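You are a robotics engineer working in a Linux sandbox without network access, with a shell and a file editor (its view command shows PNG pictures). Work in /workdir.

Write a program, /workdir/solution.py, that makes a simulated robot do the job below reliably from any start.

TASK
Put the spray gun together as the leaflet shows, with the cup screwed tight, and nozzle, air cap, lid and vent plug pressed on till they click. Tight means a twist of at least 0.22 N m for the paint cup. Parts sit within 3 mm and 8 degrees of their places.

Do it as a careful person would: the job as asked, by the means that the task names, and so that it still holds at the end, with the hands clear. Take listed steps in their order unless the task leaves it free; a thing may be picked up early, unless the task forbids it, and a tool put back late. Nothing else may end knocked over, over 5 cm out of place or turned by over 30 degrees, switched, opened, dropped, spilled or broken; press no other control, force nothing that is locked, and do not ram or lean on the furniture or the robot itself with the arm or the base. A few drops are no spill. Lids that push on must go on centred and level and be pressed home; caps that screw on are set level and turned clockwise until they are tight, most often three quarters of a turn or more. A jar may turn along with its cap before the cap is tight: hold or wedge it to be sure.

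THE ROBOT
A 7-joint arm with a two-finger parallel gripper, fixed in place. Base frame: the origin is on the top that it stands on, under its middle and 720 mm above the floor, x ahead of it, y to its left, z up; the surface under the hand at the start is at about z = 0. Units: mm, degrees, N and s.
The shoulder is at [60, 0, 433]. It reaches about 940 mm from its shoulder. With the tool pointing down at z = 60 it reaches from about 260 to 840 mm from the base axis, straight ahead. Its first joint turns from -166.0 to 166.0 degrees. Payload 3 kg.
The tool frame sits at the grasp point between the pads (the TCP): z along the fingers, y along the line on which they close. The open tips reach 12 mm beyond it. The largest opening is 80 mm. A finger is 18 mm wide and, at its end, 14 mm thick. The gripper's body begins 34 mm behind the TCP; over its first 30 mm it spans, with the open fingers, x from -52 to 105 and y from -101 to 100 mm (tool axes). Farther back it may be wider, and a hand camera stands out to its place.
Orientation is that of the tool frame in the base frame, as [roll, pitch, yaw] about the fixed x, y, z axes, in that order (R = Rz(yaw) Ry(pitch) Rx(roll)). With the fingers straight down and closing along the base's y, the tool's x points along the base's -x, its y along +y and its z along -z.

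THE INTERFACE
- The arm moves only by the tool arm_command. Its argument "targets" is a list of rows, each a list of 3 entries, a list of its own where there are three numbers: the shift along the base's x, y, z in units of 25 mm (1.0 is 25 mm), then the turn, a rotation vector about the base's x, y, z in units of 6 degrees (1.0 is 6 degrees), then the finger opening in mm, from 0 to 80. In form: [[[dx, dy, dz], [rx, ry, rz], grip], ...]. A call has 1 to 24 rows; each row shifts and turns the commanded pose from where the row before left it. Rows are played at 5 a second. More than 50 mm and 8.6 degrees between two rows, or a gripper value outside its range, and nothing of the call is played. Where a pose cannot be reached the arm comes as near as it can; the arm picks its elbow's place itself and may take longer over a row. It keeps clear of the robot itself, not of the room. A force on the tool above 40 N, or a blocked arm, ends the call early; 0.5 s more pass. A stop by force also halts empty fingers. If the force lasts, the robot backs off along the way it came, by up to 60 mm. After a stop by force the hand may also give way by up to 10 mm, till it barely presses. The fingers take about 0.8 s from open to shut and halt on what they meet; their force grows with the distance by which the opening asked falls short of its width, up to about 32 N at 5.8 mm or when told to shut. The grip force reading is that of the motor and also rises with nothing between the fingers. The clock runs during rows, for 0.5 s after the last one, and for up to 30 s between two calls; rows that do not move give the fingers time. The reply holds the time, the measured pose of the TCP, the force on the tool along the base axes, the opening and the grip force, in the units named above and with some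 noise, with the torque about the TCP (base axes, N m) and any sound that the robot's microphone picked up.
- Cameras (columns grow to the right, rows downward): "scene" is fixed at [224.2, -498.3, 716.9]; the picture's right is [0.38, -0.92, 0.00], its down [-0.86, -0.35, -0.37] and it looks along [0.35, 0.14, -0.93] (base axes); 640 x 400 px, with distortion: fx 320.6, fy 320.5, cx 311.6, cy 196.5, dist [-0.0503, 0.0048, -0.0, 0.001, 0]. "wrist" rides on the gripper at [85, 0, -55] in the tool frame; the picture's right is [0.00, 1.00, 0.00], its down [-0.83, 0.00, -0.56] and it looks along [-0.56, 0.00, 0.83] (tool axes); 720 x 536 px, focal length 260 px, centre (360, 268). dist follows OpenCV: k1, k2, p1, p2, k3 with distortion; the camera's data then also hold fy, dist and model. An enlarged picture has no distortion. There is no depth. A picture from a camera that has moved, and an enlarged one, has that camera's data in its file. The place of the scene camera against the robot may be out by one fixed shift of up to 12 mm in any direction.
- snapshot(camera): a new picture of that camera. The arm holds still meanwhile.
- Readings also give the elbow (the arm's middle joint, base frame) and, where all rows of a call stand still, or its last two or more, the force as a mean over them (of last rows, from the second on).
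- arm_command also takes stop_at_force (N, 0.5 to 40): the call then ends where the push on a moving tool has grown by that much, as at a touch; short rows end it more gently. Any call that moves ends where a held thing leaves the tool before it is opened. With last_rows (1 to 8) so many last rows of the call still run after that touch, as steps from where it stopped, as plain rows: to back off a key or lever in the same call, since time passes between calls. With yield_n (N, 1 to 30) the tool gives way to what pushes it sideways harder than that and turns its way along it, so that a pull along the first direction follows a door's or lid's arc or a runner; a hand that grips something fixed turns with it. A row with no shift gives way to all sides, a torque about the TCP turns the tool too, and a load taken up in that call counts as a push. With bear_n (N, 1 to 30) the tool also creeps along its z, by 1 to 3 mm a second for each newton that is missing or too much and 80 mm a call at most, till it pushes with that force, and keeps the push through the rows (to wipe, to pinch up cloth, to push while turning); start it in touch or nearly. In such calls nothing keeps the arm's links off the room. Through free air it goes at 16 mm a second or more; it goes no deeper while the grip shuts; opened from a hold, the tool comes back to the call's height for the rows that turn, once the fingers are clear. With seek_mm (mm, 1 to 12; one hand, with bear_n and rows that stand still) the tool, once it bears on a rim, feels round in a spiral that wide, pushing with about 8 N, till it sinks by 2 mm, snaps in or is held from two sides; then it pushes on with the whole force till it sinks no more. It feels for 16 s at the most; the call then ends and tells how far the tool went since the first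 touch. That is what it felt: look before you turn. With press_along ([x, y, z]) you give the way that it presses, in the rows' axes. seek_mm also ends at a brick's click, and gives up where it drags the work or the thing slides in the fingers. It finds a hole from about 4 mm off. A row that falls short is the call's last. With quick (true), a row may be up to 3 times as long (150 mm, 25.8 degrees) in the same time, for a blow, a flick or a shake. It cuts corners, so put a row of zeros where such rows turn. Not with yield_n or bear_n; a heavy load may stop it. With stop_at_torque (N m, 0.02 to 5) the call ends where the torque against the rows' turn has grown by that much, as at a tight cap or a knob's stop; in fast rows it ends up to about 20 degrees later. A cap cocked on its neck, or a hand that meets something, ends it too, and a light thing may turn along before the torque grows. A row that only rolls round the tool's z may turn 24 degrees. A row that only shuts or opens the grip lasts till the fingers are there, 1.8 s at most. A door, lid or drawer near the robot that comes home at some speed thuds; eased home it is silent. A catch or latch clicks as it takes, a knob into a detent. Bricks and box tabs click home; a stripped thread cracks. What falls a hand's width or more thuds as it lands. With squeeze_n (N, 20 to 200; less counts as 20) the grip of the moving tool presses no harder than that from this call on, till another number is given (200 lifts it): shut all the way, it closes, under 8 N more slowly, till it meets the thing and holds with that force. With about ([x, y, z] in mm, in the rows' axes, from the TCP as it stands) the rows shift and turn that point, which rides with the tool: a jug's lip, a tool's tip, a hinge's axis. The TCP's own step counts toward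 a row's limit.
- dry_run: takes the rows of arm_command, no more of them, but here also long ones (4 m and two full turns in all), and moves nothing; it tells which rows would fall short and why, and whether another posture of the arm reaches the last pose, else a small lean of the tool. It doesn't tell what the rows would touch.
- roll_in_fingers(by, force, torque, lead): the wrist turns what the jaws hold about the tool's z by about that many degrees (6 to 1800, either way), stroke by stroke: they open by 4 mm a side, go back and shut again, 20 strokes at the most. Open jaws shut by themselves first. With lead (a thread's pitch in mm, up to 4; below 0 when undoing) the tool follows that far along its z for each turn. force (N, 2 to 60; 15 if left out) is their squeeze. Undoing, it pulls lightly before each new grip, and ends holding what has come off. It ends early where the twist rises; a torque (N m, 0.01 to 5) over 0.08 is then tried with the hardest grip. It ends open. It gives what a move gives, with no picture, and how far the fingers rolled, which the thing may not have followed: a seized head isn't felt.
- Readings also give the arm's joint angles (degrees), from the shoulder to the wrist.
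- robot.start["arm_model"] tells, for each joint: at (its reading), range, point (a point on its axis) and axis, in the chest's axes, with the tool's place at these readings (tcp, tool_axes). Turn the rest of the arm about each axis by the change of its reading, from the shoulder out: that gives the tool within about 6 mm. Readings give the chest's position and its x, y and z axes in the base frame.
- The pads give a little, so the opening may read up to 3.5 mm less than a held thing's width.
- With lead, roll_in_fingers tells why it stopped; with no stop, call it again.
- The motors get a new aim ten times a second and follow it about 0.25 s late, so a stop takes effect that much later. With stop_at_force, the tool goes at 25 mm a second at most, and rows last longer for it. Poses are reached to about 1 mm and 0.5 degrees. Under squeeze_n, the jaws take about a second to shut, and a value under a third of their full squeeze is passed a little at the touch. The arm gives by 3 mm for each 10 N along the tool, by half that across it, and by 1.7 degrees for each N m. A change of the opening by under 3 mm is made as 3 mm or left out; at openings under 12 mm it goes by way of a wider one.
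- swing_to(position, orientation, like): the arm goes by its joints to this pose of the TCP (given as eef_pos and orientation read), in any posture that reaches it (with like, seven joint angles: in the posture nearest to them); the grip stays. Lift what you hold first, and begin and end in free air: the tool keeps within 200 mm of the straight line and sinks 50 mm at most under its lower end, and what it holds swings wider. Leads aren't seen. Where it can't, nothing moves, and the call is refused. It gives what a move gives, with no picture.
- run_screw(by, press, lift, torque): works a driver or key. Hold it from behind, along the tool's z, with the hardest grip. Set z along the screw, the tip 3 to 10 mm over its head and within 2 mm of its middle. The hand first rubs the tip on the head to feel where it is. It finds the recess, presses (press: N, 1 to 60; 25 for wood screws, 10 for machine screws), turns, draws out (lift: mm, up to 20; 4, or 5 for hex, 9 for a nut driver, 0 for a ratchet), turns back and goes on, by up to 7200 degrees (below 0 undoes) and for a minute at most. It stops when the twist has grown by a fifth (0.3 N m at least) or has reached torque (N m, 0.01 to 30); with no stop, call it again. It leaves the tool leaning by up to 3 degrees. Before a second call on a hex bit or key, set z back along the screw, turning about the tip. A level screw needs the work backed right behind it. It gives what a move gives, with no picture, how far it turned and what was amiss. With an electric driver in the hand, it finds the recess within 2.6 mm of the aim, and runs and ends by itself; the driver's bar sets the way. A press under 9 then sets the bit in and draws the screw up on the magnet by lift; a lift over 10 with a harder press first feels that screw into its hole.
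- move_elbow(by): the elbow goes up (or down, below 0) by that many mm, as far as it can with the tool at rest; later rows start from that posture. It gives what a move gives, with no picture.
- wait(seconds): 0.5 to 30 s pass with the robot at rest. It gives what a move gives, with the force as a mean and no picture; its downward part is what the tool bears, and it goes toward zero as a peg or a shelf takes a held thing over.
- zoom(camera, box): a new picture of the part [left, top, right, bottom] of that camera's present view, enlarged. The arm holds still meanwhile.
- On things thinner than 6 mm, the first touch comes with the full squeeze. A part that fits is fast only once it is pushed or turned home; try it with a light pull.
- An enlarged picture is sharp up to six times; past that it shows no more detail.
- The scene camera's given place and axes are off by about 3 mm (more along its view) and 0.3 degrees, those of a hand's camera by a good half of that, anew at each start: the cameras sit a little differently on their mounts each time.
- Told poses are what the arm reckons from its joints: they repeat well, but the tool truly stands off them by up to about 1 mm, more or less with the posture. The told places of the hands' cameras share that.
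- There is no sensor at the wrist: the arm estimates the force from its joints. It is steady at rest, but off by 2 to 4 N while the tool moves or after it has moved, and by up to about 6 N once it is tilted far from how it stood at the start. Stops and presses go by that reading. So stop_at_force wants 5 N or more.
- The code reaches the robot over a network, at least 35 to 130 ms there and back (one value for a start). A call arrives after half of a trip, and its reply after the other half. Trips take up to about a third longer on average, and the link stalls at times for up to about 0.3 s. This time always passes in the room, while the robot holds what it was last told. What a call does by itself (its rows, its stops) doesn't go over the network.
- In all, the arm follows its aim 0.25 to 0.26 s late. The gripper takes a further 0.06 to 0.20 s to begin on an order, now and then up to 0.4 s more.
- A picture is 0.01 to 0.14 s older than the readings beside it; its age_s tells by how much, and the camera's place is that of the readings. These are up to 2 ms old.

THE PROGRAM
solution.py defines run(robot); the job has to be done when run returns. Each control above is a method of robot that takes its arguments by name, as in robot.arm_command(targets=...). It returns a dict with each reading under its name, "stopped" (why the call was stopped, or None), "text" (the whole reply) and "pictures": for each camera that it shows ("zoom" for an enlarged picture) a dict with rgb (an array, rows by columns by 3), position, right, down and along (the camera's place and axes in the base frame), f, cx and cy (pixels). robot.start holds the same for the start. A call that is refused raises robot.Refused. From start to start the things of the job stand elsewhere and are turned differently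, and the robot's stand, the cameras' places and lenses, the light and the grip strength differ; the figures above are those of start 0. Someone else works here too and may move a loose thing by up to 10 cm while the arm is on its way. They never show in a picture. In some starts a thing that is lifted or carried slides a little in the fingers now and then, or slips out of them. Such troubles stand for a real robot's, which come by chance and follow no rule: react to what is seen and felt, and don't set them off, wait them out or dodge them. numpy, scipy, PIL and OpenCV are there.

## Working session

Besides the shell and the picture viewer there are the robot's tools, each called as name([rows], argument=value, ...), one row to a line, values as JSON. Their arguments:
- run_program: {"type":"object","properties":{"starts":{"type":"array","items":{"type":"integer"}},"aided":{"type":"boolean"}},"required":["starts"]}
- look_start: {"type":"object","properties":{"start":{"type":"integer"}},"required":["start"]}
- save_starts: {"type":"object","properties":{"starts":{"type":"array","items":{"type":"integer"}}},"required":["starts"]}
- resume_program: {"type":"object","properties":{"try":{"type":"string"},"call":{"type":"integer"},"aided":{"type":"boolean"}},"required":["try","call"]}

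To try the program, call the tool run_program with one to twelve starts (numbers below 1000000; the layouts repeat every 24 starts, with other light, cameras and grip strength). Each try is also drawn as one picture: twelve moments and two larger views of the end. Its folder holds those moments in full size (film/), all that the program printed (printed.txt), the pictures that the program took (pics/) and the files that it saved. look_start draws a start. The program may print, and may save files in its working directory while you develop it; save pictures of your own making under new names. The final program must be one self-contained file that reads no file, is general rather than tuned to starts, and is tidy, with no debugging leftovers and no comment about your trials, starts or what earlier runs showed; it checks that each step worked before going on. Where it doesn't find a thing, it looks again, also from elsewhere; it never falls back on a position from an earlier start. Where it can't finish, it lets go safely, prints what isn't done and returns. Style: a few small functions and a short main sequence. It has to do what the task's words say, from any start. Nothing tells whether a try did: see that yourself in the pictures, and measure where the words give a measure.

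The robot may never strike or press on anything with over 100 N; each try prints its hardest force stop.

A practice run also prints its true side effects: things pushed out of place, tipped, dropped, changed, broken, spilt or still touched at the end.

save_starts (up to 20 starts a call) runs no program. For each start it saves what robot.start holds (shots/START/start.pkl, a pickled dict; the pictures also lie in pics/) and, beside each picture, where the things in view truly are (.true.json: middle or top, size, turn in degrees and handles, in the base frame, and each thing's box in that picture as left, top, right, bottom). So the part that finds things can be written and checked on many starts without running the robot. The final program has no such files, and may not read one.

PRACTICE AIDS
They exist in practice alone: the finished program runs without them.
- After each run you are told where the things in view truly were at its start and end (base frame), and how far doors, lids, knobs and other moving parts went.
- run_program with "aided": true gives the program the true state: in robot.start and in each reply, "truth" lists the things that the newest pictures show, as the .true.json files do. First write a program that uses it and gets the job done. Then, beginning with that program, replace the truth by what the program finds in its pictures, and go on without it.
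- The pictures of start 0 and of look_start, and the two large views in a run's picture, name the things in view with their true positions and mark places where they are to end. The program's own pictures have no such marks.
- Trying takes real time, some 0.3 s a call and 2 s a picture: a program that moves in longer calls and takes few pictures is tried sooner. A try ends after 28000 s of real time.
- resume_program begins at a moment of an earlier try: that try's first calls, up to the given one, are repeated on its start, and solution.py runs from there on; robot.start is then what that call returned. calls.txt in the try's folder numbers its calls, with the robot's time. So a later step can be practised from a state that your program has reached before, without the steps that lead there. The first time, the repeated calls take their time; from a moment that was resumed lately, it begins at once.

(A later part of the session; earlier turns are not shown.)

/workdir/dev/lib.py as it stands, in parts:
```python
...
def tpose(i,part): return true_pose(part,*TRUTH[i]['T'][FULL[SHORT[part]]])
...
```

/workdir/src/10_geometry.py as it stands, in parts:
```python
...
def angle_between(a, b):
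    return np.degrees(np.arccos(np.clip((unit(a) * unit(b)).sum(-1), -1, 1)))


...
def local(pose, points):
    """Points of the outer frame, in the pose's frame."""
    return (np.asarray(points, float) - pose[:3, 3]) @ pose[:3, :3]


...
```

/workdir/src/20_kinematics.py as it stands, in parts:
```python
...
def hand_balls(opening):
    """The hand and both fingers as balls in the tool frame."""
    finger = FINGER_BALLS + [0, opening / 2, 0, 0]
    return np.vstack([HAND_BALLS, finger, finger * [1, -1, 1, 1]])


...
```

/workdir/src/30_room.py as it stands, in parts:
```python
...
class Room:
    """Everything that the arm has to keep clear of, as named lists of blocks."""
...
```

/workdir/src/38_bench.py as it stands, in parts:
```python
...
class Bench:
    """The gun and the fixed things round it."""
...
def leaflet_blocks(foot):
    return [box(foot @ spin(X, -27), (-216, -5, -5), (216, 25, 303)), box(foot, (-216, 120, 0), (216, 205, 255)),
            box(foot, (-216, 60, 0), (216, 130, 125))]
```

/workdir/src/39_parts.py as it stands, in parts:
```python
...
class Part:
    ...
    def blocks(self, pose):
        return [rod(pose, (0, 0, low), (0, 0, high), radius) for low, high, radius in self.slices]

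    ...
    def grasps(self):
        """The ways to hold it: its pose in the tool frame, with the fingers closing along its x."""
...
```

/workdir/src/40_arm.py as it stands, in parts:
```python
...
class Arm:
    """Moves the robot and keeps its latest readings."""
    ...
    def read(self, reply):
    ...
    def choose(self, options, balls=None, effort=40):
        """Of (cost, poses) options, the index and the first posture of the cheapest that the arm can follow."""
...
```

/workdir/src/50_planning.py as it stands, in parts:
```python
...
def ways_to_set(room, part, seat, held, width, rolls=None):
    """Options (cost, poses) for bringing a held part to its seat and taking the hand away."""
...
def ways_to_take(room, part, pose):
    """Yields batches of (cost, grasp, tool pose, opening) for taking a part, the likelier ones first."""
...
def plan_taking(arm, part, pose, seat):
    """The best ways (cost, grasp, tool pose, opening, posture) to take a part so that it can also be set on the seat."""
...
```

```bash
cd /workdir; cat dev/collect2.py; echo ------; cat tmp/t1.py; echo ------; cat tmp/t3.py; echo -----; cat dev/truthtab.py | head -40; ls data/0
```

```text
import pickle
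def keep(name,p,**kw):
    d={k:v for k,v in p.__dict__.items() if k!='smooth'}; d['rgb']=cv2.imencode('.png',d['rgb'])[1]; d.update(kw); pickle.dump(d,open(name+'.pkl','wb'))
def run(robot):
    cap=[t for t in robot.start['truth'] if t['name'] in('cup lid','paint cup','cup seal')]
    lay=min(TRUTH,key=lambda i:sum(norm(np.array(TRUTH[i]['T'][t['name']][0])-t['centre']) for t in cap)); D=TRUTH[lay]; print('layout',lay)
    G=shift(D['O'])@spin(Z,D['a'])
    room=Room(robot.start['pictures']['scene']['position']); arm=Arm(robot,room)
    room.things['bench']=[box(G,(-2000,440,0),(2000,900,2000)),box(G,(-110,-30,0),(50,30,165)),box(G,(-450,-280,0),(450,200,52)),
        box(G@shift((0,135,0))@spin(X,-27),(-320,0,0),(320,200,300))]
    def view(target,d,look):
        opts=[(abs(k)*0.5,[tool_for_view(target,spin(Z,k*10)[:3,:3]@look,heading(az),d)]) for az in range(0,360,20) for k in (-1,0,1)]
        ok=room.tool_gap(np.array([o[1][0] for o in opts]),arm.balls())>10
        arm.go_to_best([o for o,k in zip(opts,ok) if k]); arm.rest(2)
    P=frame(carry(G,(100,-200,130)),-Z,G[:3,0])
    arm.go_to_best([(0,[P@spin(Z,a)]) for a in range(0,360,45)])
    for k,w in enumerate((80,56,36,14)):
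        arm.grip(w); arm.rest(3); ws=[]
        for j in range(3): arm.rest(); ws.append(arm.width)
        print(w,ws); arm.width=np.mean(ws)
        keep(f'fing{k}',arm.picture(carry(arm.pose,grid([-10,10],[-w/2-12,w/2+12],[-8,13]))),lay=lay)
    arm.grip(80)
    P=frame(carry(G,(0,0,215)),-Z,G[:3,0])
    opts=[(0,[P@spin(Z,a+b) for b in range(-120,121,30)]) for a in (0,90,180,270)]
    i=arm.go_to_best(opts); n=0; box_=carry(G,grid([-100,50],[-18,18],[110,162]))
    for b in (0,3,5,8):
        arm.line(opts[i][1][b],turn=8); arm.rest(2); keep(f'gun{n}',arm.picture(box_)); n+=1
    for d,el in [((-1,0,0),20),((0,1,0),20),((-1,1,0),45),((1,1,0),30),((-1,-0.5,0),50),((0,-1,0),60)]:
        look=G[:3,:3]@unit(d)*np.cos(np.radians(el))-Z*np.sin(np.radians(el))
        try: view(carry(G,(0,0,135)),170,look)
        except Trouble as e: print(d,e); continue
        keep(f'gun{n}',arm.picture(box_)); n+=1
------
exec(open('/workdir/dev/lib.py').read())
for p in PARTS:
    t=time.time(); print(p.name,len(p.grasps),'%.1f'%(time.time()-t),end='; ')
print()
for i in map(int,sys.argv[1:]):
    G=MOUNTS[i][1]; room=Room((224,-498,717)); arm=Arm.__new__(Arm); arm.room=room; arm.posture=np.radians([0,0,0,100,0,80,-45]); arm.width=80; arm.load=np.zeros((0,4))
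    L=leaflet_true(i)
    room.things.update(gun=gun_blocks(G),fix=fixture_blocks(G),wall=[box(G,(-2000,440,0),(2000,900,2000))],leaf=[box(L@shift((0,-100,0))@spin(X,-27),(-215,0,0),(215,120,300))])
    for p in PARTS: room.things[p.name]=p.blocks(tpose(i,p))
    out=[]
    for p in PARTS:
        t=time.time(); plans=plan_taking(arm,p,tpose(i,p),G@p.seat)
        if plans:
            c,g,tool,op,q=plans[0]; lean=np.degrees(np.arctan2(-g.held[0,2],-g.held[2,2]))
            out.append('%s c%.1f l%.0f h%.1f z%.1f t%.0f o%.0f %.0fs'%(p.name[:4],c,lean,local(g.held,(0,0,0))[2],tool[2,3],angle_between(tool[:3,2],-Z),op-g.width,time.time()-t))
        else: out.append(p.name+' NONE')
        room.things[p.name]=p.blocks(G@p.seat)
    print(i,' | '.join(out),flush=True)
------
exec(open('/workdir/dev/lib.py').read())
R={}
for i in map(int,sys.argv[2:]):
    G=MOUNTS[i][1]; bench=Bench(Room((0,0,2000)),G); cov=gun_blocks(G)+leaflet_blocks(LEAF[i])+STAND
    for part in PARTS:
        T=tpose(i,part); c=part.middle(T); n=SHORT[part]
        for name in (['survey00','survey01'] if sys.argv[1]=='s' else [n+'0',n+'1']):
            if not os.path.exists(f'/workdir/data/{i}/{name}.pkl'): continue
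            p=cpic(i,name); vis=p.holds(p.project(c),12) and not p.hidden(c[None],cov)[0]
            t=time.time(); S=part_sightings(p,part,bench,cov); t=time.time()-t
            good=[s for s in S if norm(part.middle(s.pose)-c)<7]; bad=[s for s in S if norm(part.middle(s.pose)-c)>30]
            ang=angle_between(good[0].pose[:3,2],T[:3,2]) if good else 0
            if part is PLUG and i in(2,9,16,21): ang=abs(ang-90) if good else 0
            if part is SEAL: ang=min(ang,180-ang)
            R.setdefault(n,[]).append((i,name[-2:],vis,good[0].score if good else 0,ang,bad[0].score if bad else 0,t))
for n,r in R.items():
    g=np.array([x[3] for x in r if x[2]]); b=np.array([x[5] for x in r])
    print(n,'true',np.percentile(g,[0,10,50]),'false',np.percentile(b,[50,90,100]),'t %.1f'%np.mean([x[6] for x in r]),[(x[0],x[1],round(float(x[3]),2),round(x[4]),round(float(x[5]),2)) for x in r if (x[2] and (x[3]<0.55 or x[4]>12 or x[5]>x[3]-0.05))])
-----
TRUTH={0: {'tcp': [402.5, -270.9, 417.8], 'O': [451.3, -296.5, 0.0], 'a': 180.0, 'T': {'paint strainer': ([429.0, -421.0, 19.0], -170.0, 0), 'cup seal': ([756.0, -261.0, 21.0], -162.0, 0), 'cup sieve': ([350.0, -178.0, 16.0], 41.0, 0), 'fluid nozzle': ([237.0, -277.0, 28.0], -90.0, 90), 'air cap': ([161.0, -278.0, 35.0], 0.0, 90), 'paint cup': ([479.0, -192.0, 24.0], -36.0, 90), 'cup lid': ([88.0, -389.0, 18.0], -118.0, 0), 'vent plug': ([508.0, -394.0, 8.0], -63.0, 90), 'spray gun leaflet': ([399.0, -564.0, 133.0], 178.0, 0)}}, 1: {'tcp': [400.2, 345.5, 413.4], 'O': [457.4, 109.2, 0.0], 'a': 225.0, 'T': {'paint strainer': ([824.0, 363.0, 19.0], -153.0, 0), 'cup seal': ([644.0, 372.0, 21.0], -135.0, 0), 'cup sieve': ([465.0, 238.0, 16.0], -56.0, 0), 'fluid nozzle': ([293.0, -29.0, 28.0], -45.0, 90), 'air cap': ([239.0, -83.0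, 35.0], 45.0, 90), 'paint cup': ([389.0, 292.0, 24.0], 17.0, 90), 'cup lid': ([348.0, 100.0, 18.0], 110.0, 0), 'vent plug': ([614.0, 190.0, 8.0], 159.0, 90)}}, 2: {'tcp': [425.8, 331.7, 416.2], 'O': [528.4, 109.2, 0.0], 'a': 225.0, 'T': {'paint strainer': ([623.0, 392.0, 19.0], 113.0, 0), 'cup seal': ([681.0, 337.0, 29.0], -135.0, 0), 'cup sieve': ([414.0, 68.0, 16.0], -171.0, 0), 'fluid nozzle': ([364.0, -29.0, 28.0], -45.0, 90), 'air cap': ([310.0, -83.0, 35.0], 45.0, 90), 'paint cup': ([595.0, 267.0, 24.0], -24.0, 90), 'cup lid': ([437.0, -163.0, 18.0], -120.0, 0), 'vent plug': ([418.0, 178.0, 8.0], 150.0, 90)}}, 3: {'tcp': [434.3, -75.6, 421.3], 'O': [449.7, 296.5, 0.0], 'a': 360.0, 'T': {'paint strainer': ([405.0, 463.0, 19.0], -1.0, 0), 'cup seal': ([228.0, 262.0, 21.0], -2.0, 0), 'cup sieve': ([641.0, 137.0, 16.0], 41.0, 0), 'fluid nozzle': ([663.0, 277.0, 28.0], 90.0, 90), 'air cap': ([740.0, 278.0, 35.0], 180.0, 90), 'paint cup': ([368.0, 138.0, 24.0], -164.0, 90), 'cup lid': ([493.0, 409.0, 18.0], -134.0, 0), 'vent plug': ([212.0, 414.0, 8.0], -109.0, 90)}}, 4: {'tcp': [438.6, -207.8, 340.1], 'O': [551.3, -196.5, 0.0], 'a': 180.0, 'T': {'paint strainer': ([873.0, -251.0, 19.0], -112.0, 0), 'cup seal': ([777.0, -171.0, 21.0], 176.0, 0), 'cup sieve': ([325.0, -265.0, 16.0], 149.0, 0), 'fluid nozzle': ([337.0, -177.0, 28.0], -90.0, 90), 'air cap': ([261.0, -178.0, 35.0], 0.0, 90), 'paint cup': ([865.0, 58.0, 24.0], -95.0, 90), 'cup lid': ([573.0, -68.0, 18.0], -37.0, 0), 'vent plug': ([580.0, -264.0, 8.0], 64.0, 90), 'spray gun leaflet': ([550.0, -489.0, 133.0], 177.0, 0)}}, 5: {'tcp': [478.6, -3.0, 413.7], 'O': [527.8, -107.6, 0.0], 'a': 315.0, 'T': {'paint strainer': ([362.0, 204.0, 19.0], 109.0, 0), 'cup seal': ([299.0, 45.0, 29.0], -45.0, 0), 'cup sieve': ([438.0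, -160.0, 16.0], -112.0, 0), 'fluid nozzle': ([665.0, -273.0, 28.0], 45.0, 90), 'air cap': ([720.0, -326.0, 35.0], 135.0, 90), 'paint cup': ([460.0, 147.0, 24.0], -150.0, 90), 'cup lid': ([644.0, -110.0, 18.0], 179.0, 0), 'vent plug': ([500.0, 53.0, 8.0], -30.0, 90), 'spray gun leaflet': ([772.0, 76.0, 133.0], -49.0, 0)}}, 6: {'tcp': [344.3, 341.3, 352.1], 'O': [461.6, 315.8, 0.0], 'a': 45.0, 'T': {'paint strainer': ([575.0, 101.0, 19.0], -13.0, 0), 'cup seal': ([345.0, 115.0, 21.0], 50.0, 0), 'cup sieve': ([517.0, 486.0, 16.0], 105.0, 0), 'fluid nozzle': ([626.0, 453.0, 28.0], 135.0, 90), 'air cap': ([680.0, 508.0, 35.0], -135.0, 90), 'paint cup': ([383.0, 434.0, 24.0], -14.0, 90), 'cup lid': ([620.0, 612.0, 18.0], -145.0, 0), 'vent plug': ([342.0, 190.0, 8.0], 61.0, 90), 'spray gun leaflet': ([188.0, 478.0, 133.0], 46.0, 0)}}, 7: {'tcp': [247.0, 499.2, 318.7], 'O': [296.5, 550.3, 0.0], 'a': 270.0, 'T': {'paint strainer': ([406.0, 561.0, 19.0], 10.0, 0), 'cup seal': ([243.0, 798.0, 25.0], -95.0, 19), 'cup sieve': ([163.0, 563.0, 16.0], -102.0, 0), 'fluid nozzle': ([278.0, 337.0, 28.0], 0.0, 90), 'air cap': ([278.0, 260.0, 35.0], 90.0, 90), 'paint cup': ([205.0, 452.0, 24.0], -161.0, 90), 'cup lid': ([363.0, 151.0, 18.0], 158.0, 0), 'vent plug': ([343.0, 708.0, 8.0], 172.0, 90), 'spray gun leaflet': ([585.0, 497.0, 133.0], -98.0, 0)}}, 8: {'tcp': [-160.6, 429.3, 335.8], 'O': [107.6, 527.8, 0.0], 'a': 45.0, 'T': {'paint strainer': ([-1.0, 602.0, 19.0], -168.0, 0), 'cup seal': ([-45.0, 299.0, 29.0], 45.0, 0), 'cup sieve': ([221.0, 481.0, 16.0], 163.0, 0), 'fluid nozzle': ([272.0, 665.0, 28.0], 135.0, 90), 'air cap': ([326.0, 720.0, 35.0], -135.0, 90), 'paint cup': ([-96.0, 489.0, 24.0], 79.0, 90), 'cup lid': ([316.0, 530.0, 18.0], -73.0, 0), 'vent plug': ([-166.0, 370.0, 8.0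], -150.0, 90), 'spray gun leaflet': ([-105.0, 737.0, 133.0], 42.0, 0)}}, 9: {'tcp': [205.6, 474.0, 353.0], 'O': [296.5, 550.3, 0.0], 'a': 270.0, 'T': {'paint strainer': ([372.0, 462.0, 19.0], -107.0, 0), 'cup seal': ([242.0, 775.0, 21.0], -80.0, 0), 'cup sieve': ([296.0, 421.0, 16.0], -98.0, 0), 'fluid nozzle': ([277.0, 337.0, 28.0], 0.0, 90), 'air cap': ([278.0, 260.0, 35.0], 90.0, 90), 'paint cup': ([409.0, 591.0, 24.0], 75.0, 90), 'cup lid': ([133.0, 542.0, 18.0], 105.0, 0), 'vent plug': ([283.0, 713.0, 8.0], -146.0, 90)}}, 10: {'tcp': [363.1, -262.4, 410.2], 'O': [451.3, -296.5, 0.0], 'a': 180.0, 'T': {'paint strainer': ([444.0, -173.0, 19.0], -111.0, 0), 'cup seal': ([759.0, -253.0, 21.0], -158.0, 0), 'cup sieve': ([127.0, -485.0, 16.0], 135.0, 0), 'fluid nozzle': ([237.0, -277.0, 28.0], -90.0, 90), 'air cap': ([161.0, -278.0, 35.0], 0.0, 90), 'paint cup': ([592.0, -180.0, 24.0], 111.0, 90), 'cup lid': ([85.0, -349.0, 18.0], -15.0, 0), 'vent plug': ([529.0, -372.0, 8.0], 29.0, 90), 'spray gun leaflet': ([491.0, -528.0, 133.0], 175.0, 0)}}, 11: {'tcp': [410.1, 259.6, 403.4], 'O': [399.7, 246.5, 0.0], 'a': 360.0, 'T': {'paint strainer': ([213.0, 352.0, 19.0], 55.0, 0), 'cup seal': ([92.0, 230.0, 21.0], 20.0, 0), 'cup sieve': ([806.0, 177.0, 16.0], -65.0, 0), 'fluid nozzle': ([613.0, 227.0, 28.0], 90.0, 90), 'air cap': ([690.0, 228.0, 35.0], 180.0, 90), 'paint cup': ([370.0, 374.0, 24.0], 171.0, 90), 'cup lid': ([630.0, 328.0, 18.0], 62.0, 0), 'vent plug': ([277.0, 248.0, 13.0], 162.0, 90), 'spray gun leaflet': ([455.0, 541.0, 133.0], -1.0, 0)}}, 12: {'tcp': [193.4, 416.8, 392.8], 'O': [528.4, 180.2, 0.0], 'a': 225.0, 'T': {'paint strainer': ([709.0, 519.0, 19.0], -112.0, 0), 'cup seal': ([652.0, 375.0, 21.0], -125.0, 0), 'cup sieve': ([273.0, 204.0, 16.0], 164.0, 0),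 'fluid nozzle': ([364.0, 42.0, 28.0], -45.0, 90), 'air cap': ([310.0, -12.0, 35.0], 45.0, 90), 'paint cup': ([591.0, 106.0, 24.0], 57.0, 90), 'cup lid': ([337.0, 271.0, 18.0], 56.0, 0), 'vent plug': ([767.0, 305.0, 8.0], 70.0, 90)}}, 13: {'tcp': [557.5, -40.7, 394.5], 'O': [461.6, 315.8, 0.0], 'a': 45.0, 'T': {'paint strainer': ([342.0, -109.0, 19.0], -67.0, 0), 'cup seal': ([309.0, 87.0, 29.0], 45.0, 0), 'cup sieve': ([490.0, 412.0, 16.0], 178.0, 0), 'fluid nozzle': ([626.0, 453.0, 28.0], 135.0, 90), 'air cap': ([680.0, 508.0, 35.0], -135.0, 90), 'paint cup': ([488.0, 162.0, 24.0], -24.0, 90), 'cup lid': ([742.0, 343.0, 18.0], 52.0, 0), 'vent plug': ([352.0, 350.0, 8.0], 9.0, 90)}}, 14: {'tcp': [342.2, 325.4, 421.9], 'O': [390.6, 315.8, 0.0], 'a': 45.0, 'T': {'paint strainer': ([486.0, 323.0, 19.0], -111.0, 0), 'cup seal': ([182.0, 74.0, 21.0], 47.0, 0), 'cup sieve': ([438.0, 171.0, 16.0], 49.0, 0), 'fluid nozzle': ([555.0, 453.0, 28.0], 135.0, 90), 'air cap': ([609.0, 508.0, 35.0], -135.0, 90), 'paint cup': ([212.0, 288.0, 24.0], 98.0, 90), 'cup lid': ([433.0, 524.0, 18.0], -128.0, 0), 'vent plug': ([368.0, 214.0, 8.0], -122.0, 90), 'spray gun leaflet': ([131.0, 494.0, 133.0], 49.0, 0)}}, 15: {'tcp': [289.2, 300.0, 334.8], 'O': [499.7, 146.5, 0.0], 'a': 360.0, 'T': {'paint strainer': ([387.0, 149.0, 24.0], -13.0, 0), 'cup seal': ([191.0, 97.0, 21.0], -8.0, 0), 'cup sieve': ([576.0, 13.0, 16.0], -10.0, 0), 'fluid nozzle': ([713.0, 127.0, 28.0], 90.0, 90), 'air cap': ([790.0, 128.0, 35.0], 180.0, 90), 'paint cup': ([487.0, 274.0, 24.0], -178.0, 90), 'cup lid': ([590.0, 265.0, 18.0], 15.0, 0), 'vent plug': ([493.0, 65.0, 8.0], -74.0, 90), 'spray gun leaflet': ([426.0, 443.0, 133.0], -6.0, 0)}}, 16: {'tcp': [469.8, 121.6, 399.3], 'O': [563.4, 144.2, 0.0], 'a': 225.0, 'T':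 {'paint strainer': ([643.0, 47.0, 19.0], -34.0, 0), 'cup seal': ([716.0, 373.0, 29.0], -135.0, 0), 'cup sieve': ([282.0, 70.0, 16.0], 136.0, 0), 'fluid nozzle': ([399.0, 7.0, 28.0], -45.0, 90), 'air cap': ([345.0, -48.0, 35.0], 45.0, 90), 'paint cup': ([805.0, 260.0, 24.0], 96.0, 90), 'cup lid': ([521.0, 54.0, 18.0], -17.0, 0), 'vent plug': ([539.0, 219.0, 8.0], 0.0, 90)}}, 17: {'tcp': [100.9, -438.9, 352.9], 'O': [244.8, -461.6, 0.0], 'a': 315.0, 'T': {'paint strainer': ([210.0, -390.0, 24.0], -62.0, 0), 'cup seal': ([-3.0, -273.0, 21.0], -26.0, 0), 'cup sieve': ([288.0, -575.0, 16.0], 165.0, 0), 'fluid nozzle': ([382.0, -626.0, 28.0], 45.0, 90), 'air cap': ([437.0, -680.0, 35.0], 135.0, 90), 'paint cup': ([27.0, -472.0, 24.0], -55.0, 90), 'cup lid': ([380.0, -493.0, 18.0], -31.0, 0), 'vent plug': ([78.0, -179.0, 8.0], 159.0, 90)}}, 18: {'tcp': [458.9, -46.9, 361.2], 'O': [528.4, 250.2, 0.0], 'a': 225.0, 'T': {'paint strainer': ([600.0, 216.0, 19.0], -156.0, 0), 'cup seal': ([752.0, 474.0, 21.0], -126.0, 0), 'cup sieve': ([416.0, -54.0, 16.0], -115.0, 0), 'fluid nozzle': ([364.0, 113.0, 28.0], -45.0, 90), 'air cap': ([310.0, 58.0, 35.0], 45.0, 90), 'paint cup': ([467.0, 270.0, 24.0], -138.0, 90), 'cup lid': ([345.0, 292.0, 18.0], -46.0, 0), 'vent plug': ([693.0, 297.0, 8.0], -59.0, 90), 'spray gun leaflet': ([760.0, 114.0, 133.0], -127.0, 0)}}, 19: {'tcp': [166.7, 344.7, 378.2], 'O': [499.7, 246.5, 0.0], 'a': 360.0, 'T': {'paint strainer': ([394.0, 242.0, 24.0], -92.0, 0), 'cup seal': ([230.0, 193.0, 29.0], 0.0, 0), 'cup sieve': ([722.0, 161.0, 16.0], 4.0, 0), 'fluid nozzle': ([713.0, 227.0, 28.0], 90.0, 90), 'air cap': ([790.0, 228.0, 35.0], 180.0, 90), 'paint cup': ([371.0, 372.0, 24.0], 118.0, 90), 'cup lid': ([619.0, 174.0, 18.0], 30.0, 0), 'vent plug': ([159.0, 155.0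, 8.0], -61.0, 90)}}, 20: {'tcp': [463.1, -143.9, 352.1], 'O': [499.7, 146.5, 0.0], 'a': 360.0, 'T': {'paint strainer': ([496.0, 234.0, 19.0], -9.0, 0), 'cup seal': ([191.0, 105.0, 21.0], 32.0, 0), 'cup sieve': ([886.0, 69.0, 16.0], -175.0, 0), 'fluid nozzle': ([713.0, 127.0, 28.0], 90.0, 90), 'air cap': ([790.0, 128.0, 35.0], 180.0, 90), 'paint cup': ([374.0, 17.0, 24.0], -82.0, 90), 'cup lid': ([514.0, 20.0, 18.0], 146.0, 0), 'vent plug': ([321.0, 179.0, 8.0], -118.0, 90)}}, 21: {'tcp': [178.1, 345.2, 345.8], 'O': [349.7, 296.5, 0.0], 'a': 360.0, 'T': {'paint strainer': ([456.0, 349.0, 19.0], 17.0, 0), 'cup seal': ([35.0, 241.0, 21.0], -2.0, 0), 'cup sieve': ([467.0, 111.0, 16.0], 45.0, 0), 'fluid nozzle': ([563.0, 277.0, 28.0], 90.0, 90), 'air cap': ([640.0, 278.0, 35.0], 180.0, 90), 'paint cup': ([295.0, 204.0, 24.0], -6.0, 90), 'cup lid': ([739.0, 373.0, 18.0], -23.0, 0), 'vent plug': ([-14.0, 319.0, 8.0], -151.0, 90), 'spray gun leaflet': ([343.0, 568.0, 133.0], -11.0, 0)}}, 22: {'tcp': [266.2, 328.4, 354.1], 'O': [599.4, 180.2, 0.0], 'a': 225.0, 'T': {'paint strainer': ([528.0, 167.0, 19.0], 82.0, 0), 'cup seal': ([784.0, 429.0, 21.0], -142.0, 0), 'cup sieve': ([533.0, -85.0, 16.0], 144.0, 0), 'fluid nozzle': ([434.0, 42.0, 28.0], -45.0, 90), 'air cap': ([381.0, -12.0, 35.0], 45.0, 90), 'paint cup': ([641.0, 73.0, 24.0], -133.0, 90), 'cup lid': ([389.0, 157.0, 18.0], 132.0, 0), 'vent plug': ([714.0, 448.0, 8.0], 16.0, 90)}}, 23: {'tcp': [425.5, 75.1, 419.6], 'O': [499.7, 246.5, 0.0], 'a': 0.0, 'T': {'paint strainer': ([383.0, 169.0, 19.0], -105.0, 0), 'cup seal': ([230.0, 193.0, 29.0], 0.0, 0), 'cup sieve': ([418.0, 341.0, 16.0], -43.0, 0), 'fluid nozzle': ([713.0, 227.0, 28.0], 90.0, 90), 'air cap': ([790.0, 228.0, 35.0], -180.0, 90), 'paint cup': ([505.0, 101.0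, 24.0], 26.0, 90), 'cup lid': ([607.0, 373.0, 18.0], 103.0, 0), 'vent plug': ([333.0, 378.0, 8.0], 22.0, 90)}}}
calls.txt
cap0.pkl
cap1.pkl
cup0.pkl
cup1.pkl
film
film.png
fing0.pkl
fing1.pkl
fing2.pkl
gun0.pkl
gun1.pkl
gun2.pkl
lid0.pkl
lid1.pkl
nozzle0.pkl
nozzle1.pkl
pics
plug0.pkl
plug1.pkl
printed.txt
seal0.pkl
seal1.pkl
sieve0.pkl
sieve1.pkl
solution.py
strainer0.pkl
strainer1.pkl
survey0.pkl
survey00.pkl
survey01.pkl
survey1.pkl
survey10.pkl
survey11.pkl
```

View /workdir/start0/pics/000_scene.png

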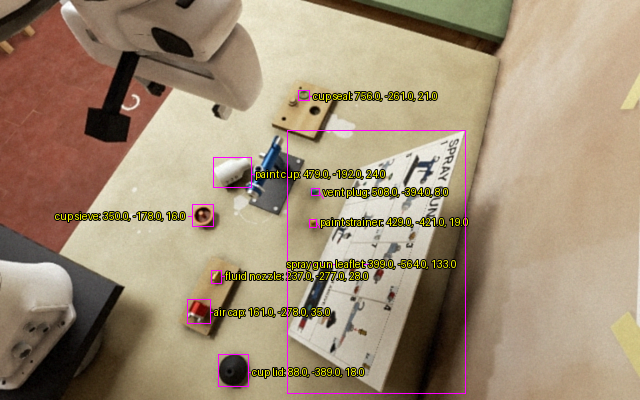

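View /workdir/dev/leaflet.png

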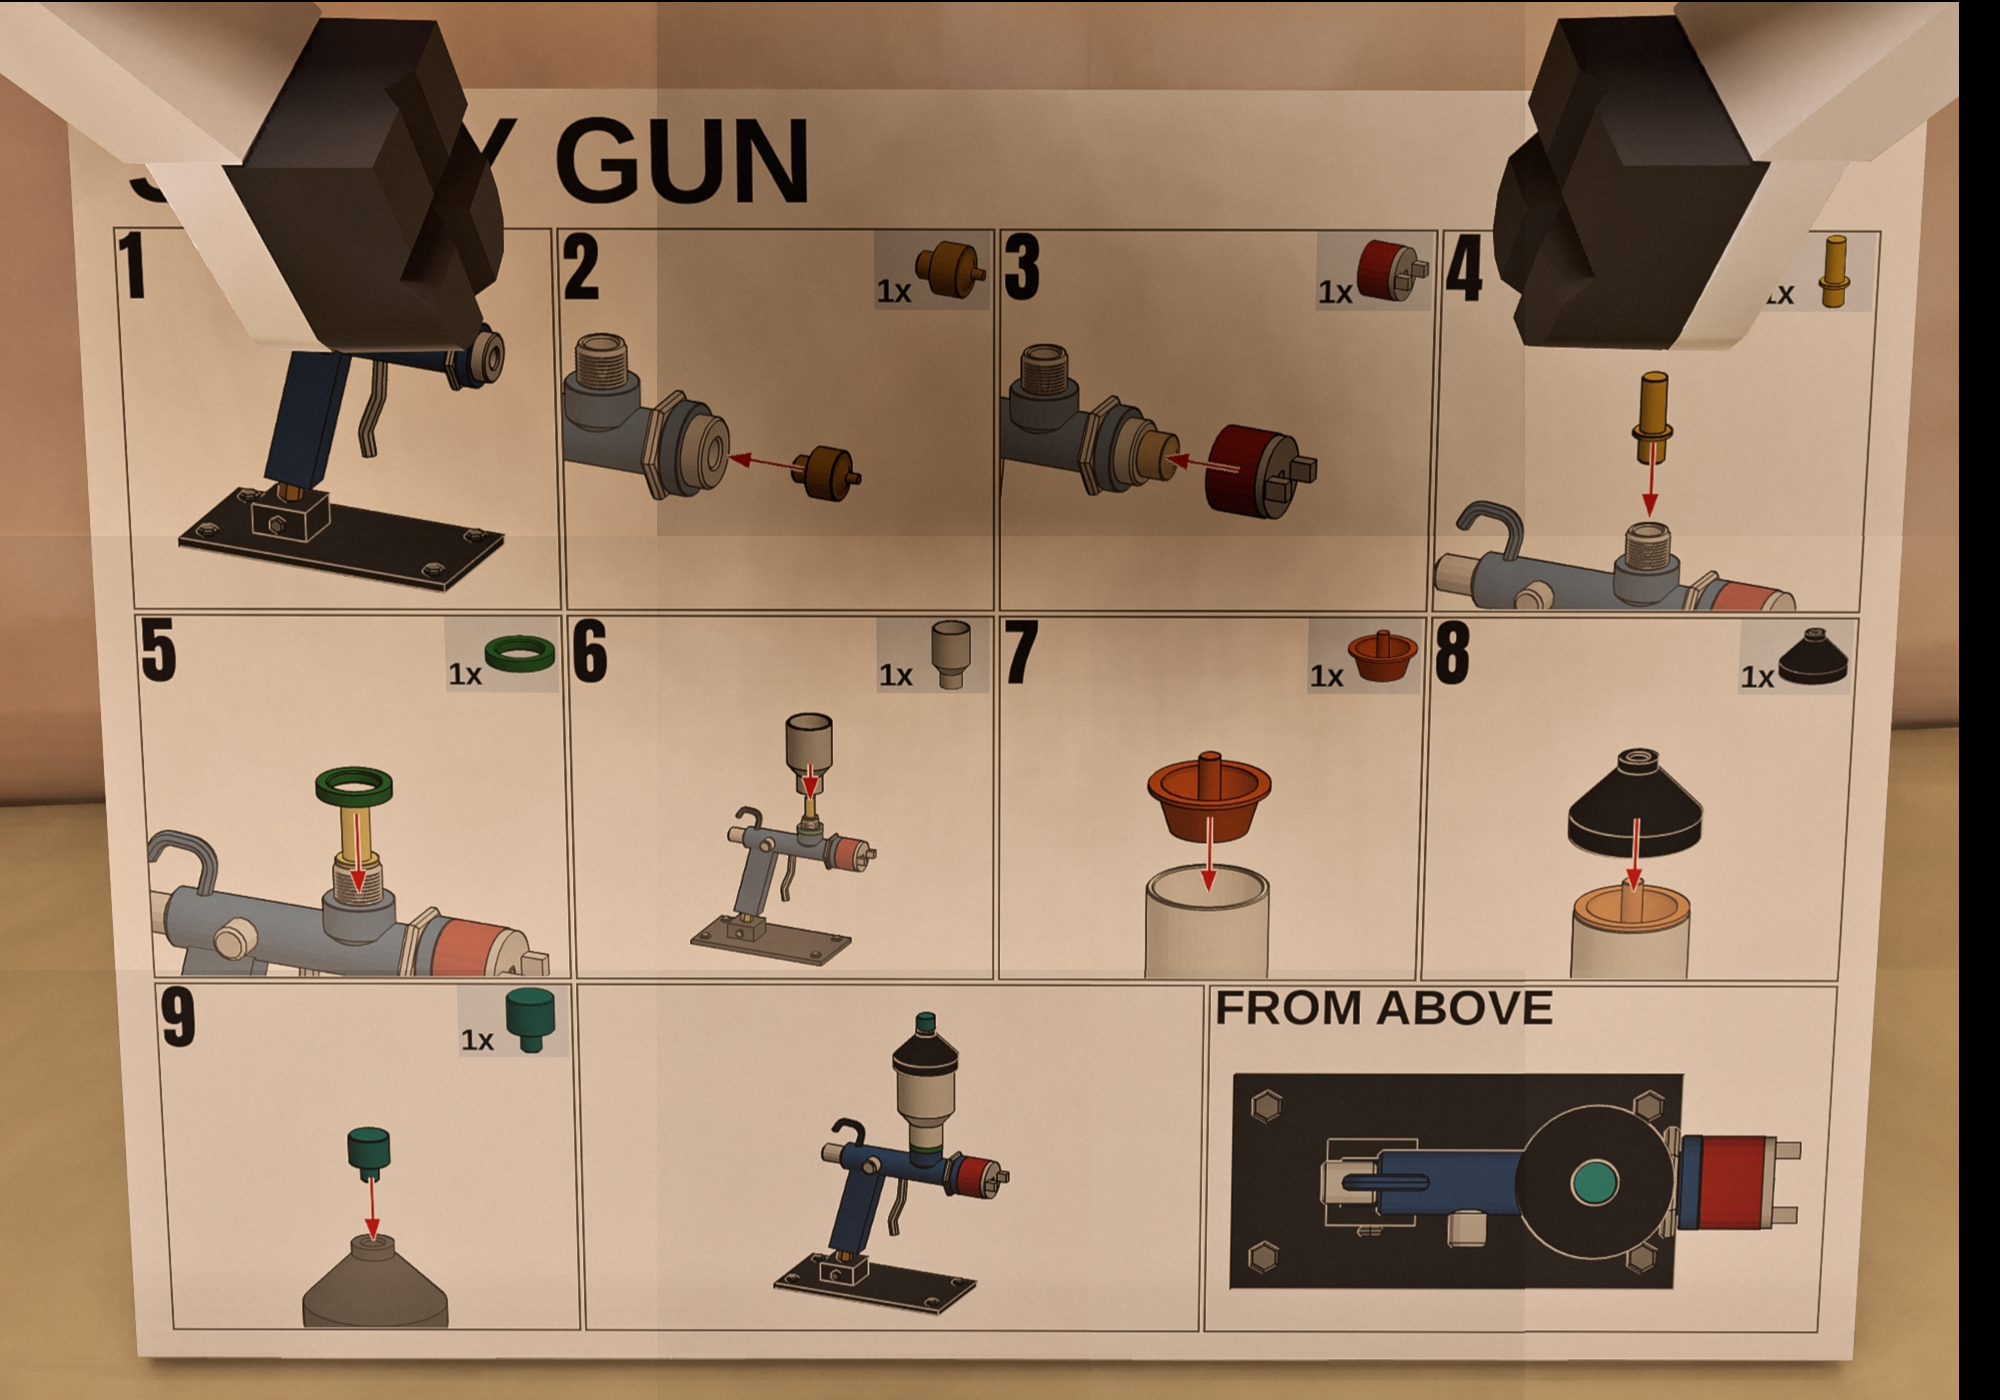

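```bash
cd /workdir; export OMP_NUM_THREADS=1 OPENBLAS_NUM_THREADS=1; cat dev/collect.py; cat > tmp/t1.py <<'E'
exec(open('/workdir/dev/lib.py').read())
def setup(i):
    G=MOUNTS[i][1]; room=Room((224,-498,717)); arm=Arm.__new__(Arm); arm.room=room; arm.posture=np.radians([0,0,0,100,0,80,-45]); arm.width=80; arm.load=np.zeros((0,4))
    bench=Bench(room,G); room.things['leaflet']=leaflet_blocks(LEAF[i])
    for p in PARTS: room.things[p.name]=p.blocks(tpose(i,p))
    return G,room,arm,bench
if __name__=='__main__':
  for i in map(int,sys.argv[1:]):
    G,room,arm,bench=setup(i)
    out=[]
    for p in PARTS:
        t=time.time(); plans=plan_taking(arm,p,tpose(i,p),G@p.seat)
        if plans:
            c,g,tool,op,q=plans[0]; lean=np.degrees(np.arctan2(-g.held[0,2],-g.held[2,2]))
            out.append('%s c%.1f l%.0f h%.1f z%.1f t%.0f o%.0f %.0fs'%(p.name[:4],c,lean,local(g.held,(0,0,0))[2],tool[2,3],angle_between(tool[:3,2],-Z),op-g.width,time.time()-t))
        else: out.append(p.name+' NONE')
        room.things[p.name]=p.blocks(G@p.seat)
    print(i,' | '.join(out),flush=True)
E
cat > tmp/t4.py <<'E'
__name__='x'
exec(open('/workdir/tmp/t1.py').read())
G,room,arm,bench=setup(0)
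for p in PARTS[:-1]: room.things[p.name]=p.blocks(G@p.seat)
p=PLUG
from collections import Counter
print(Counter(round(np.degrees(np.arctan2(-g.held[0,2],-g.held[2,2]))) for g in p.grasps))
print(tpose(0,p), [r for r in p.rests])
for least,ways in ways_to_take(room,p,tpose(0,p)):
    print(least,len(ways),[(round(w[0],1),w[1]) for w in ways[:5]])
    for w in ways[:3]:
        g=p.grasps[w[1]]; print(len(ways_to_set(room,p,G@p.seat,g.held,g.width)))
E
python3 tmp/t4.py
```

```text
import pickle
def keep(name,p,**kw):
    d=dict(p.__dict__); d['rgb']=cv2.imencode('.png',d['rgb'])[1]; d.update(kw); pickle.dump(d,open(name+'.pkl','wb'))
def run(robot):
    cap=[t for t in robot.start['truth'] if t['name'] in('cup lid','paint cup','cup seal')]
    lay=min(TRUTH,key=lambda i:sum(norm(np.array(TRUTH[i]['T'][t['name']][0])-t['centre']) for t in cap)); D=TRUTH[lay]; print('layout',lay)
    G=shift(D['O'])@spin(Z,D['a'])
    room=Room(robot.start['pictures']['scene']['position']); arm=Arm(robot,room)
    room.things['bench']=[box(G,(-2000,440,0),(2000,900,2000)),box(G,(-110,-30,0),(50,30,165)),box(G,(-450,-280,0),(450,200,52)),
        box(G@shift((0,135,0))@spin(X,-27),(-320,0,0),(320,200,300))]
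    def view(target,d,tilts=(0,15,30),pref=None,away=None):
        opts=[]
        for az in range(0,360,15):
            for t in tilts:
                for laz in ([0] if t==0 else range(0,360,30)):
                    look=-Z*np.cos(np.radians(t))+heading(laz)*np.sin(np.radians(t))
                    P=tool_for_view(target,look,heading(az),d)
                    c=abs(t-tilts[0])/15+(0 if pref is None else 4*abs(heading(az)@pref))+(0 if away is None else 3*max(0,1-angle_between(look,away)/35))
                    opts.append((c,[P]))
        ok=room.tool_gap(np.array([o[1][0] for o in opts]),arm.balls())>10
        opts=[o for o,k in zip(opts,ok) if k]
        arm.go_to_best(opts); arm.rest(); return arm.pose@MOUNT@np.append(spin(X,10)[:3,2],0)
    pads=grid([-9,9],[-56,56],[-8,12])
    keep('fing0',arm.picture(carry(arm.pose,pads)))
    for k,(du,t) in enumerate([(0,(0,15)),(-120,(30,15))]):
        view(carry(G,(du,-20,0)),520,t,G[:3,0]); keep(f'survey{k}',arm.picture())
        for j,(a,b) in enumerate([(-480,40),(-40,480)]): keep(f'survey{k}{j}',arm.picture(carry(G,grid([a,b],[-280,200],[0]))))
        keep(f'fing{k+1}',arm.picture(carry(arm.pose,pads)))
    # the gun, from one place with the last joint turned
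    P=frame(carry(G,(0,0,235)),-Z,G[:3,0]); best=None
    opts=[(0,[P@spin(Z,a+b) for b in (-90,-60,-30,0,30,60,90)]) for a in (0,90,180,270)]
    i=arm.go_to_best(opts)
    for k,b in enumerate((0,3,6)):
        arm.line(opts[i][1][b],turn=8); arm.rest(); keep(f'gun{k}',arm.picture(carry(G,grid([-100,50],[-18,18],[110,162]))))
    for n,(c,yaw,tilt) in D['T'].items():
        if 'leaflet' in n: continue
        last=None; c=np.array(c); r={'paint cup':50,'cup lid':36,'cup sieve':32}.get(n,25)
        for k in range(2):
            try: last=view(c,190 if k else 230,(30,45,15) if k else (15,0,30),away=last)[:3]
            except Trouble as e: print(n,k,e); continue
            keep(n.split()[-1]+str(k),arm.picture(c+grid([-r,r],[-r,r],[-r/2,r/2])))
Counter({0: 28, -105: 15, -90: 15, -75: 15, 75: 15, 90: 15, 105: 15, -120: 14, -60: 14, 60: 14, 120: 14, -135: 13, -45: 13, -30: 13, 30: 13, 45: 13, 135: 13, -15: 12, 15: 12})
[[  -0.89    0.     -0.45  512.49]
 [  -0.45    0.      0.89 -402.82]
 [   0.      1.      0.      8.  ]
 [   0.      0.      0.      1.  ]] [array([[ 0.  ,  0.  ,  1.  , -9.9 ],
       [ 1.  ,  0.  ,  0.  ,  0.  ],
       [ 0.  ,  1.  ,  0.  ,  7.85],
       [ 0.  ,  0.  ,  0.  ,  1.  ]]), array([[ 0. ,  1. ,  0. ,  0. ],
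       [ 1. , -0. ,  0. ,  0. ],
       [ 0. ,  0. , -1. , 19.8],
       [ 0. ,  0. ,  0. ,  1. ]]), array([[ 0., -1.,  0., -0.],
       [ 1.,  0.,  0., -0.],
       [-0.,  0.,  1., -0.],
       [ 0.,  0.,  0.,  1.]]), array([[ 0.  , -0.52,  0.85, -8.44],
       [ 1.  ,  0.  ,  0.  ,  0.  ],
       [-0.  ,  0.85,  0.52,  2.5 ],
       [ 0.  ,  0.  ,  0.  ,  1.  ]])]
1.241802668167372 27 [(np.float64(2.4), np.int64(226)), (np.float64(2.4), np.int64(227)), (np.float64(2.6), np.int64(228)), (np.float64(3.0), np.int64(231)), (np.float64(3.2), np.int64(232))]
0
0
0
```

```bash
cd /workdir; export OMP_NUM_THREADS=1 OPENBLAS_NUM_THREADS=1; cat > tmp/t4.py <<'E'
__name__='x'
exec(open('/workdir/tmp/t1.py').read())
G,room,arm,bench=setup(0)
for p in PARTS[:-1]: room.things[p.name]=p.blocks(G@p.seat)
p=PLUG
for least,ways in ways_to_take(room,p,tpose(0,p)):
    for w in ways:
        g=p.grasps[w[1]]; o=ways_to_set(room,p,G@p.seat,g.held,g.width); print('%.1f'%w[0],round(np.degrees(np.arctan2(-g.held[0,2],-g.held[2,2]))),local(g.held,(0,0,0)),w[3],len(o),len(arm.choose(o,hand_balls(g.width),effort=3)))
E
python3 tmp/t4.py
```

```text
2.4 90 [ 0.   6.  13.9] 27.8 0 0
2.4 90 [ 0.   7.5 13.9] 27.8 0 0
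2.6 90 [ 0.   9.  13.9] 27.8 0 0
3.0 90 [ 0.   6.  19.8] 27.8 21 3
3.2 90 [ 0.   7.5 19.8] 27.8 21 3
3.4 90 [ 0.   6.  13.9] 20.8 0 0
3.4 90 [ 0.   7.5 13.9] 20.8 0 0
3.5 90 [ 0.   9.  19.8] 27.8 21 3
3.6 90 [ 0.   9.  13.9] 20.8 0 0
4.0 90 [ 0.   6.  19.8] 20.8 21 3
4.2 90 [ 0.   7.5 19.8] 20.8 21 3
4.3 90 [ 0.   9.  13.9] 20.8 0 0
4.5 90 [ 0.   9.  19.8] 20.8 21 3
4.5 90 [0. 6. 8.] 27.8 0 0
4.6 90 [0.  7.5 8. ] 27.8 0 0
4.7 90 [0. 9. 8.] 27.8 0 0
5.5 90 [0. 6. 8.] 20.8 0 0
5.6 90 [0.  7.5 8. ] 20.8 0 0
5.7 90 [0. 9. 8.] 20.8 0 0
5.7 90 [ 0.   9.  13.9] 20.8 0 0
5.9 90 [ 0.   9.  19.8] 20.8 21 3
6.1 90 [0. 9. 8.] 20.8 0 0
6.3 90 [ 0.   9.  19.8] 20.8 21 3
7.3 -120 [ 0.   -7.79  9.4 ] 27.8 0 0
7.6 -120 [ 0.   -7.79 15.3 ] 27.8 0 0
8.3 -120 [ 0.   -7.79  9.4 ] 20.8 0 0
8.6 -120 [ 0.   -7.79 15.3 ] 20.8 0 0
```

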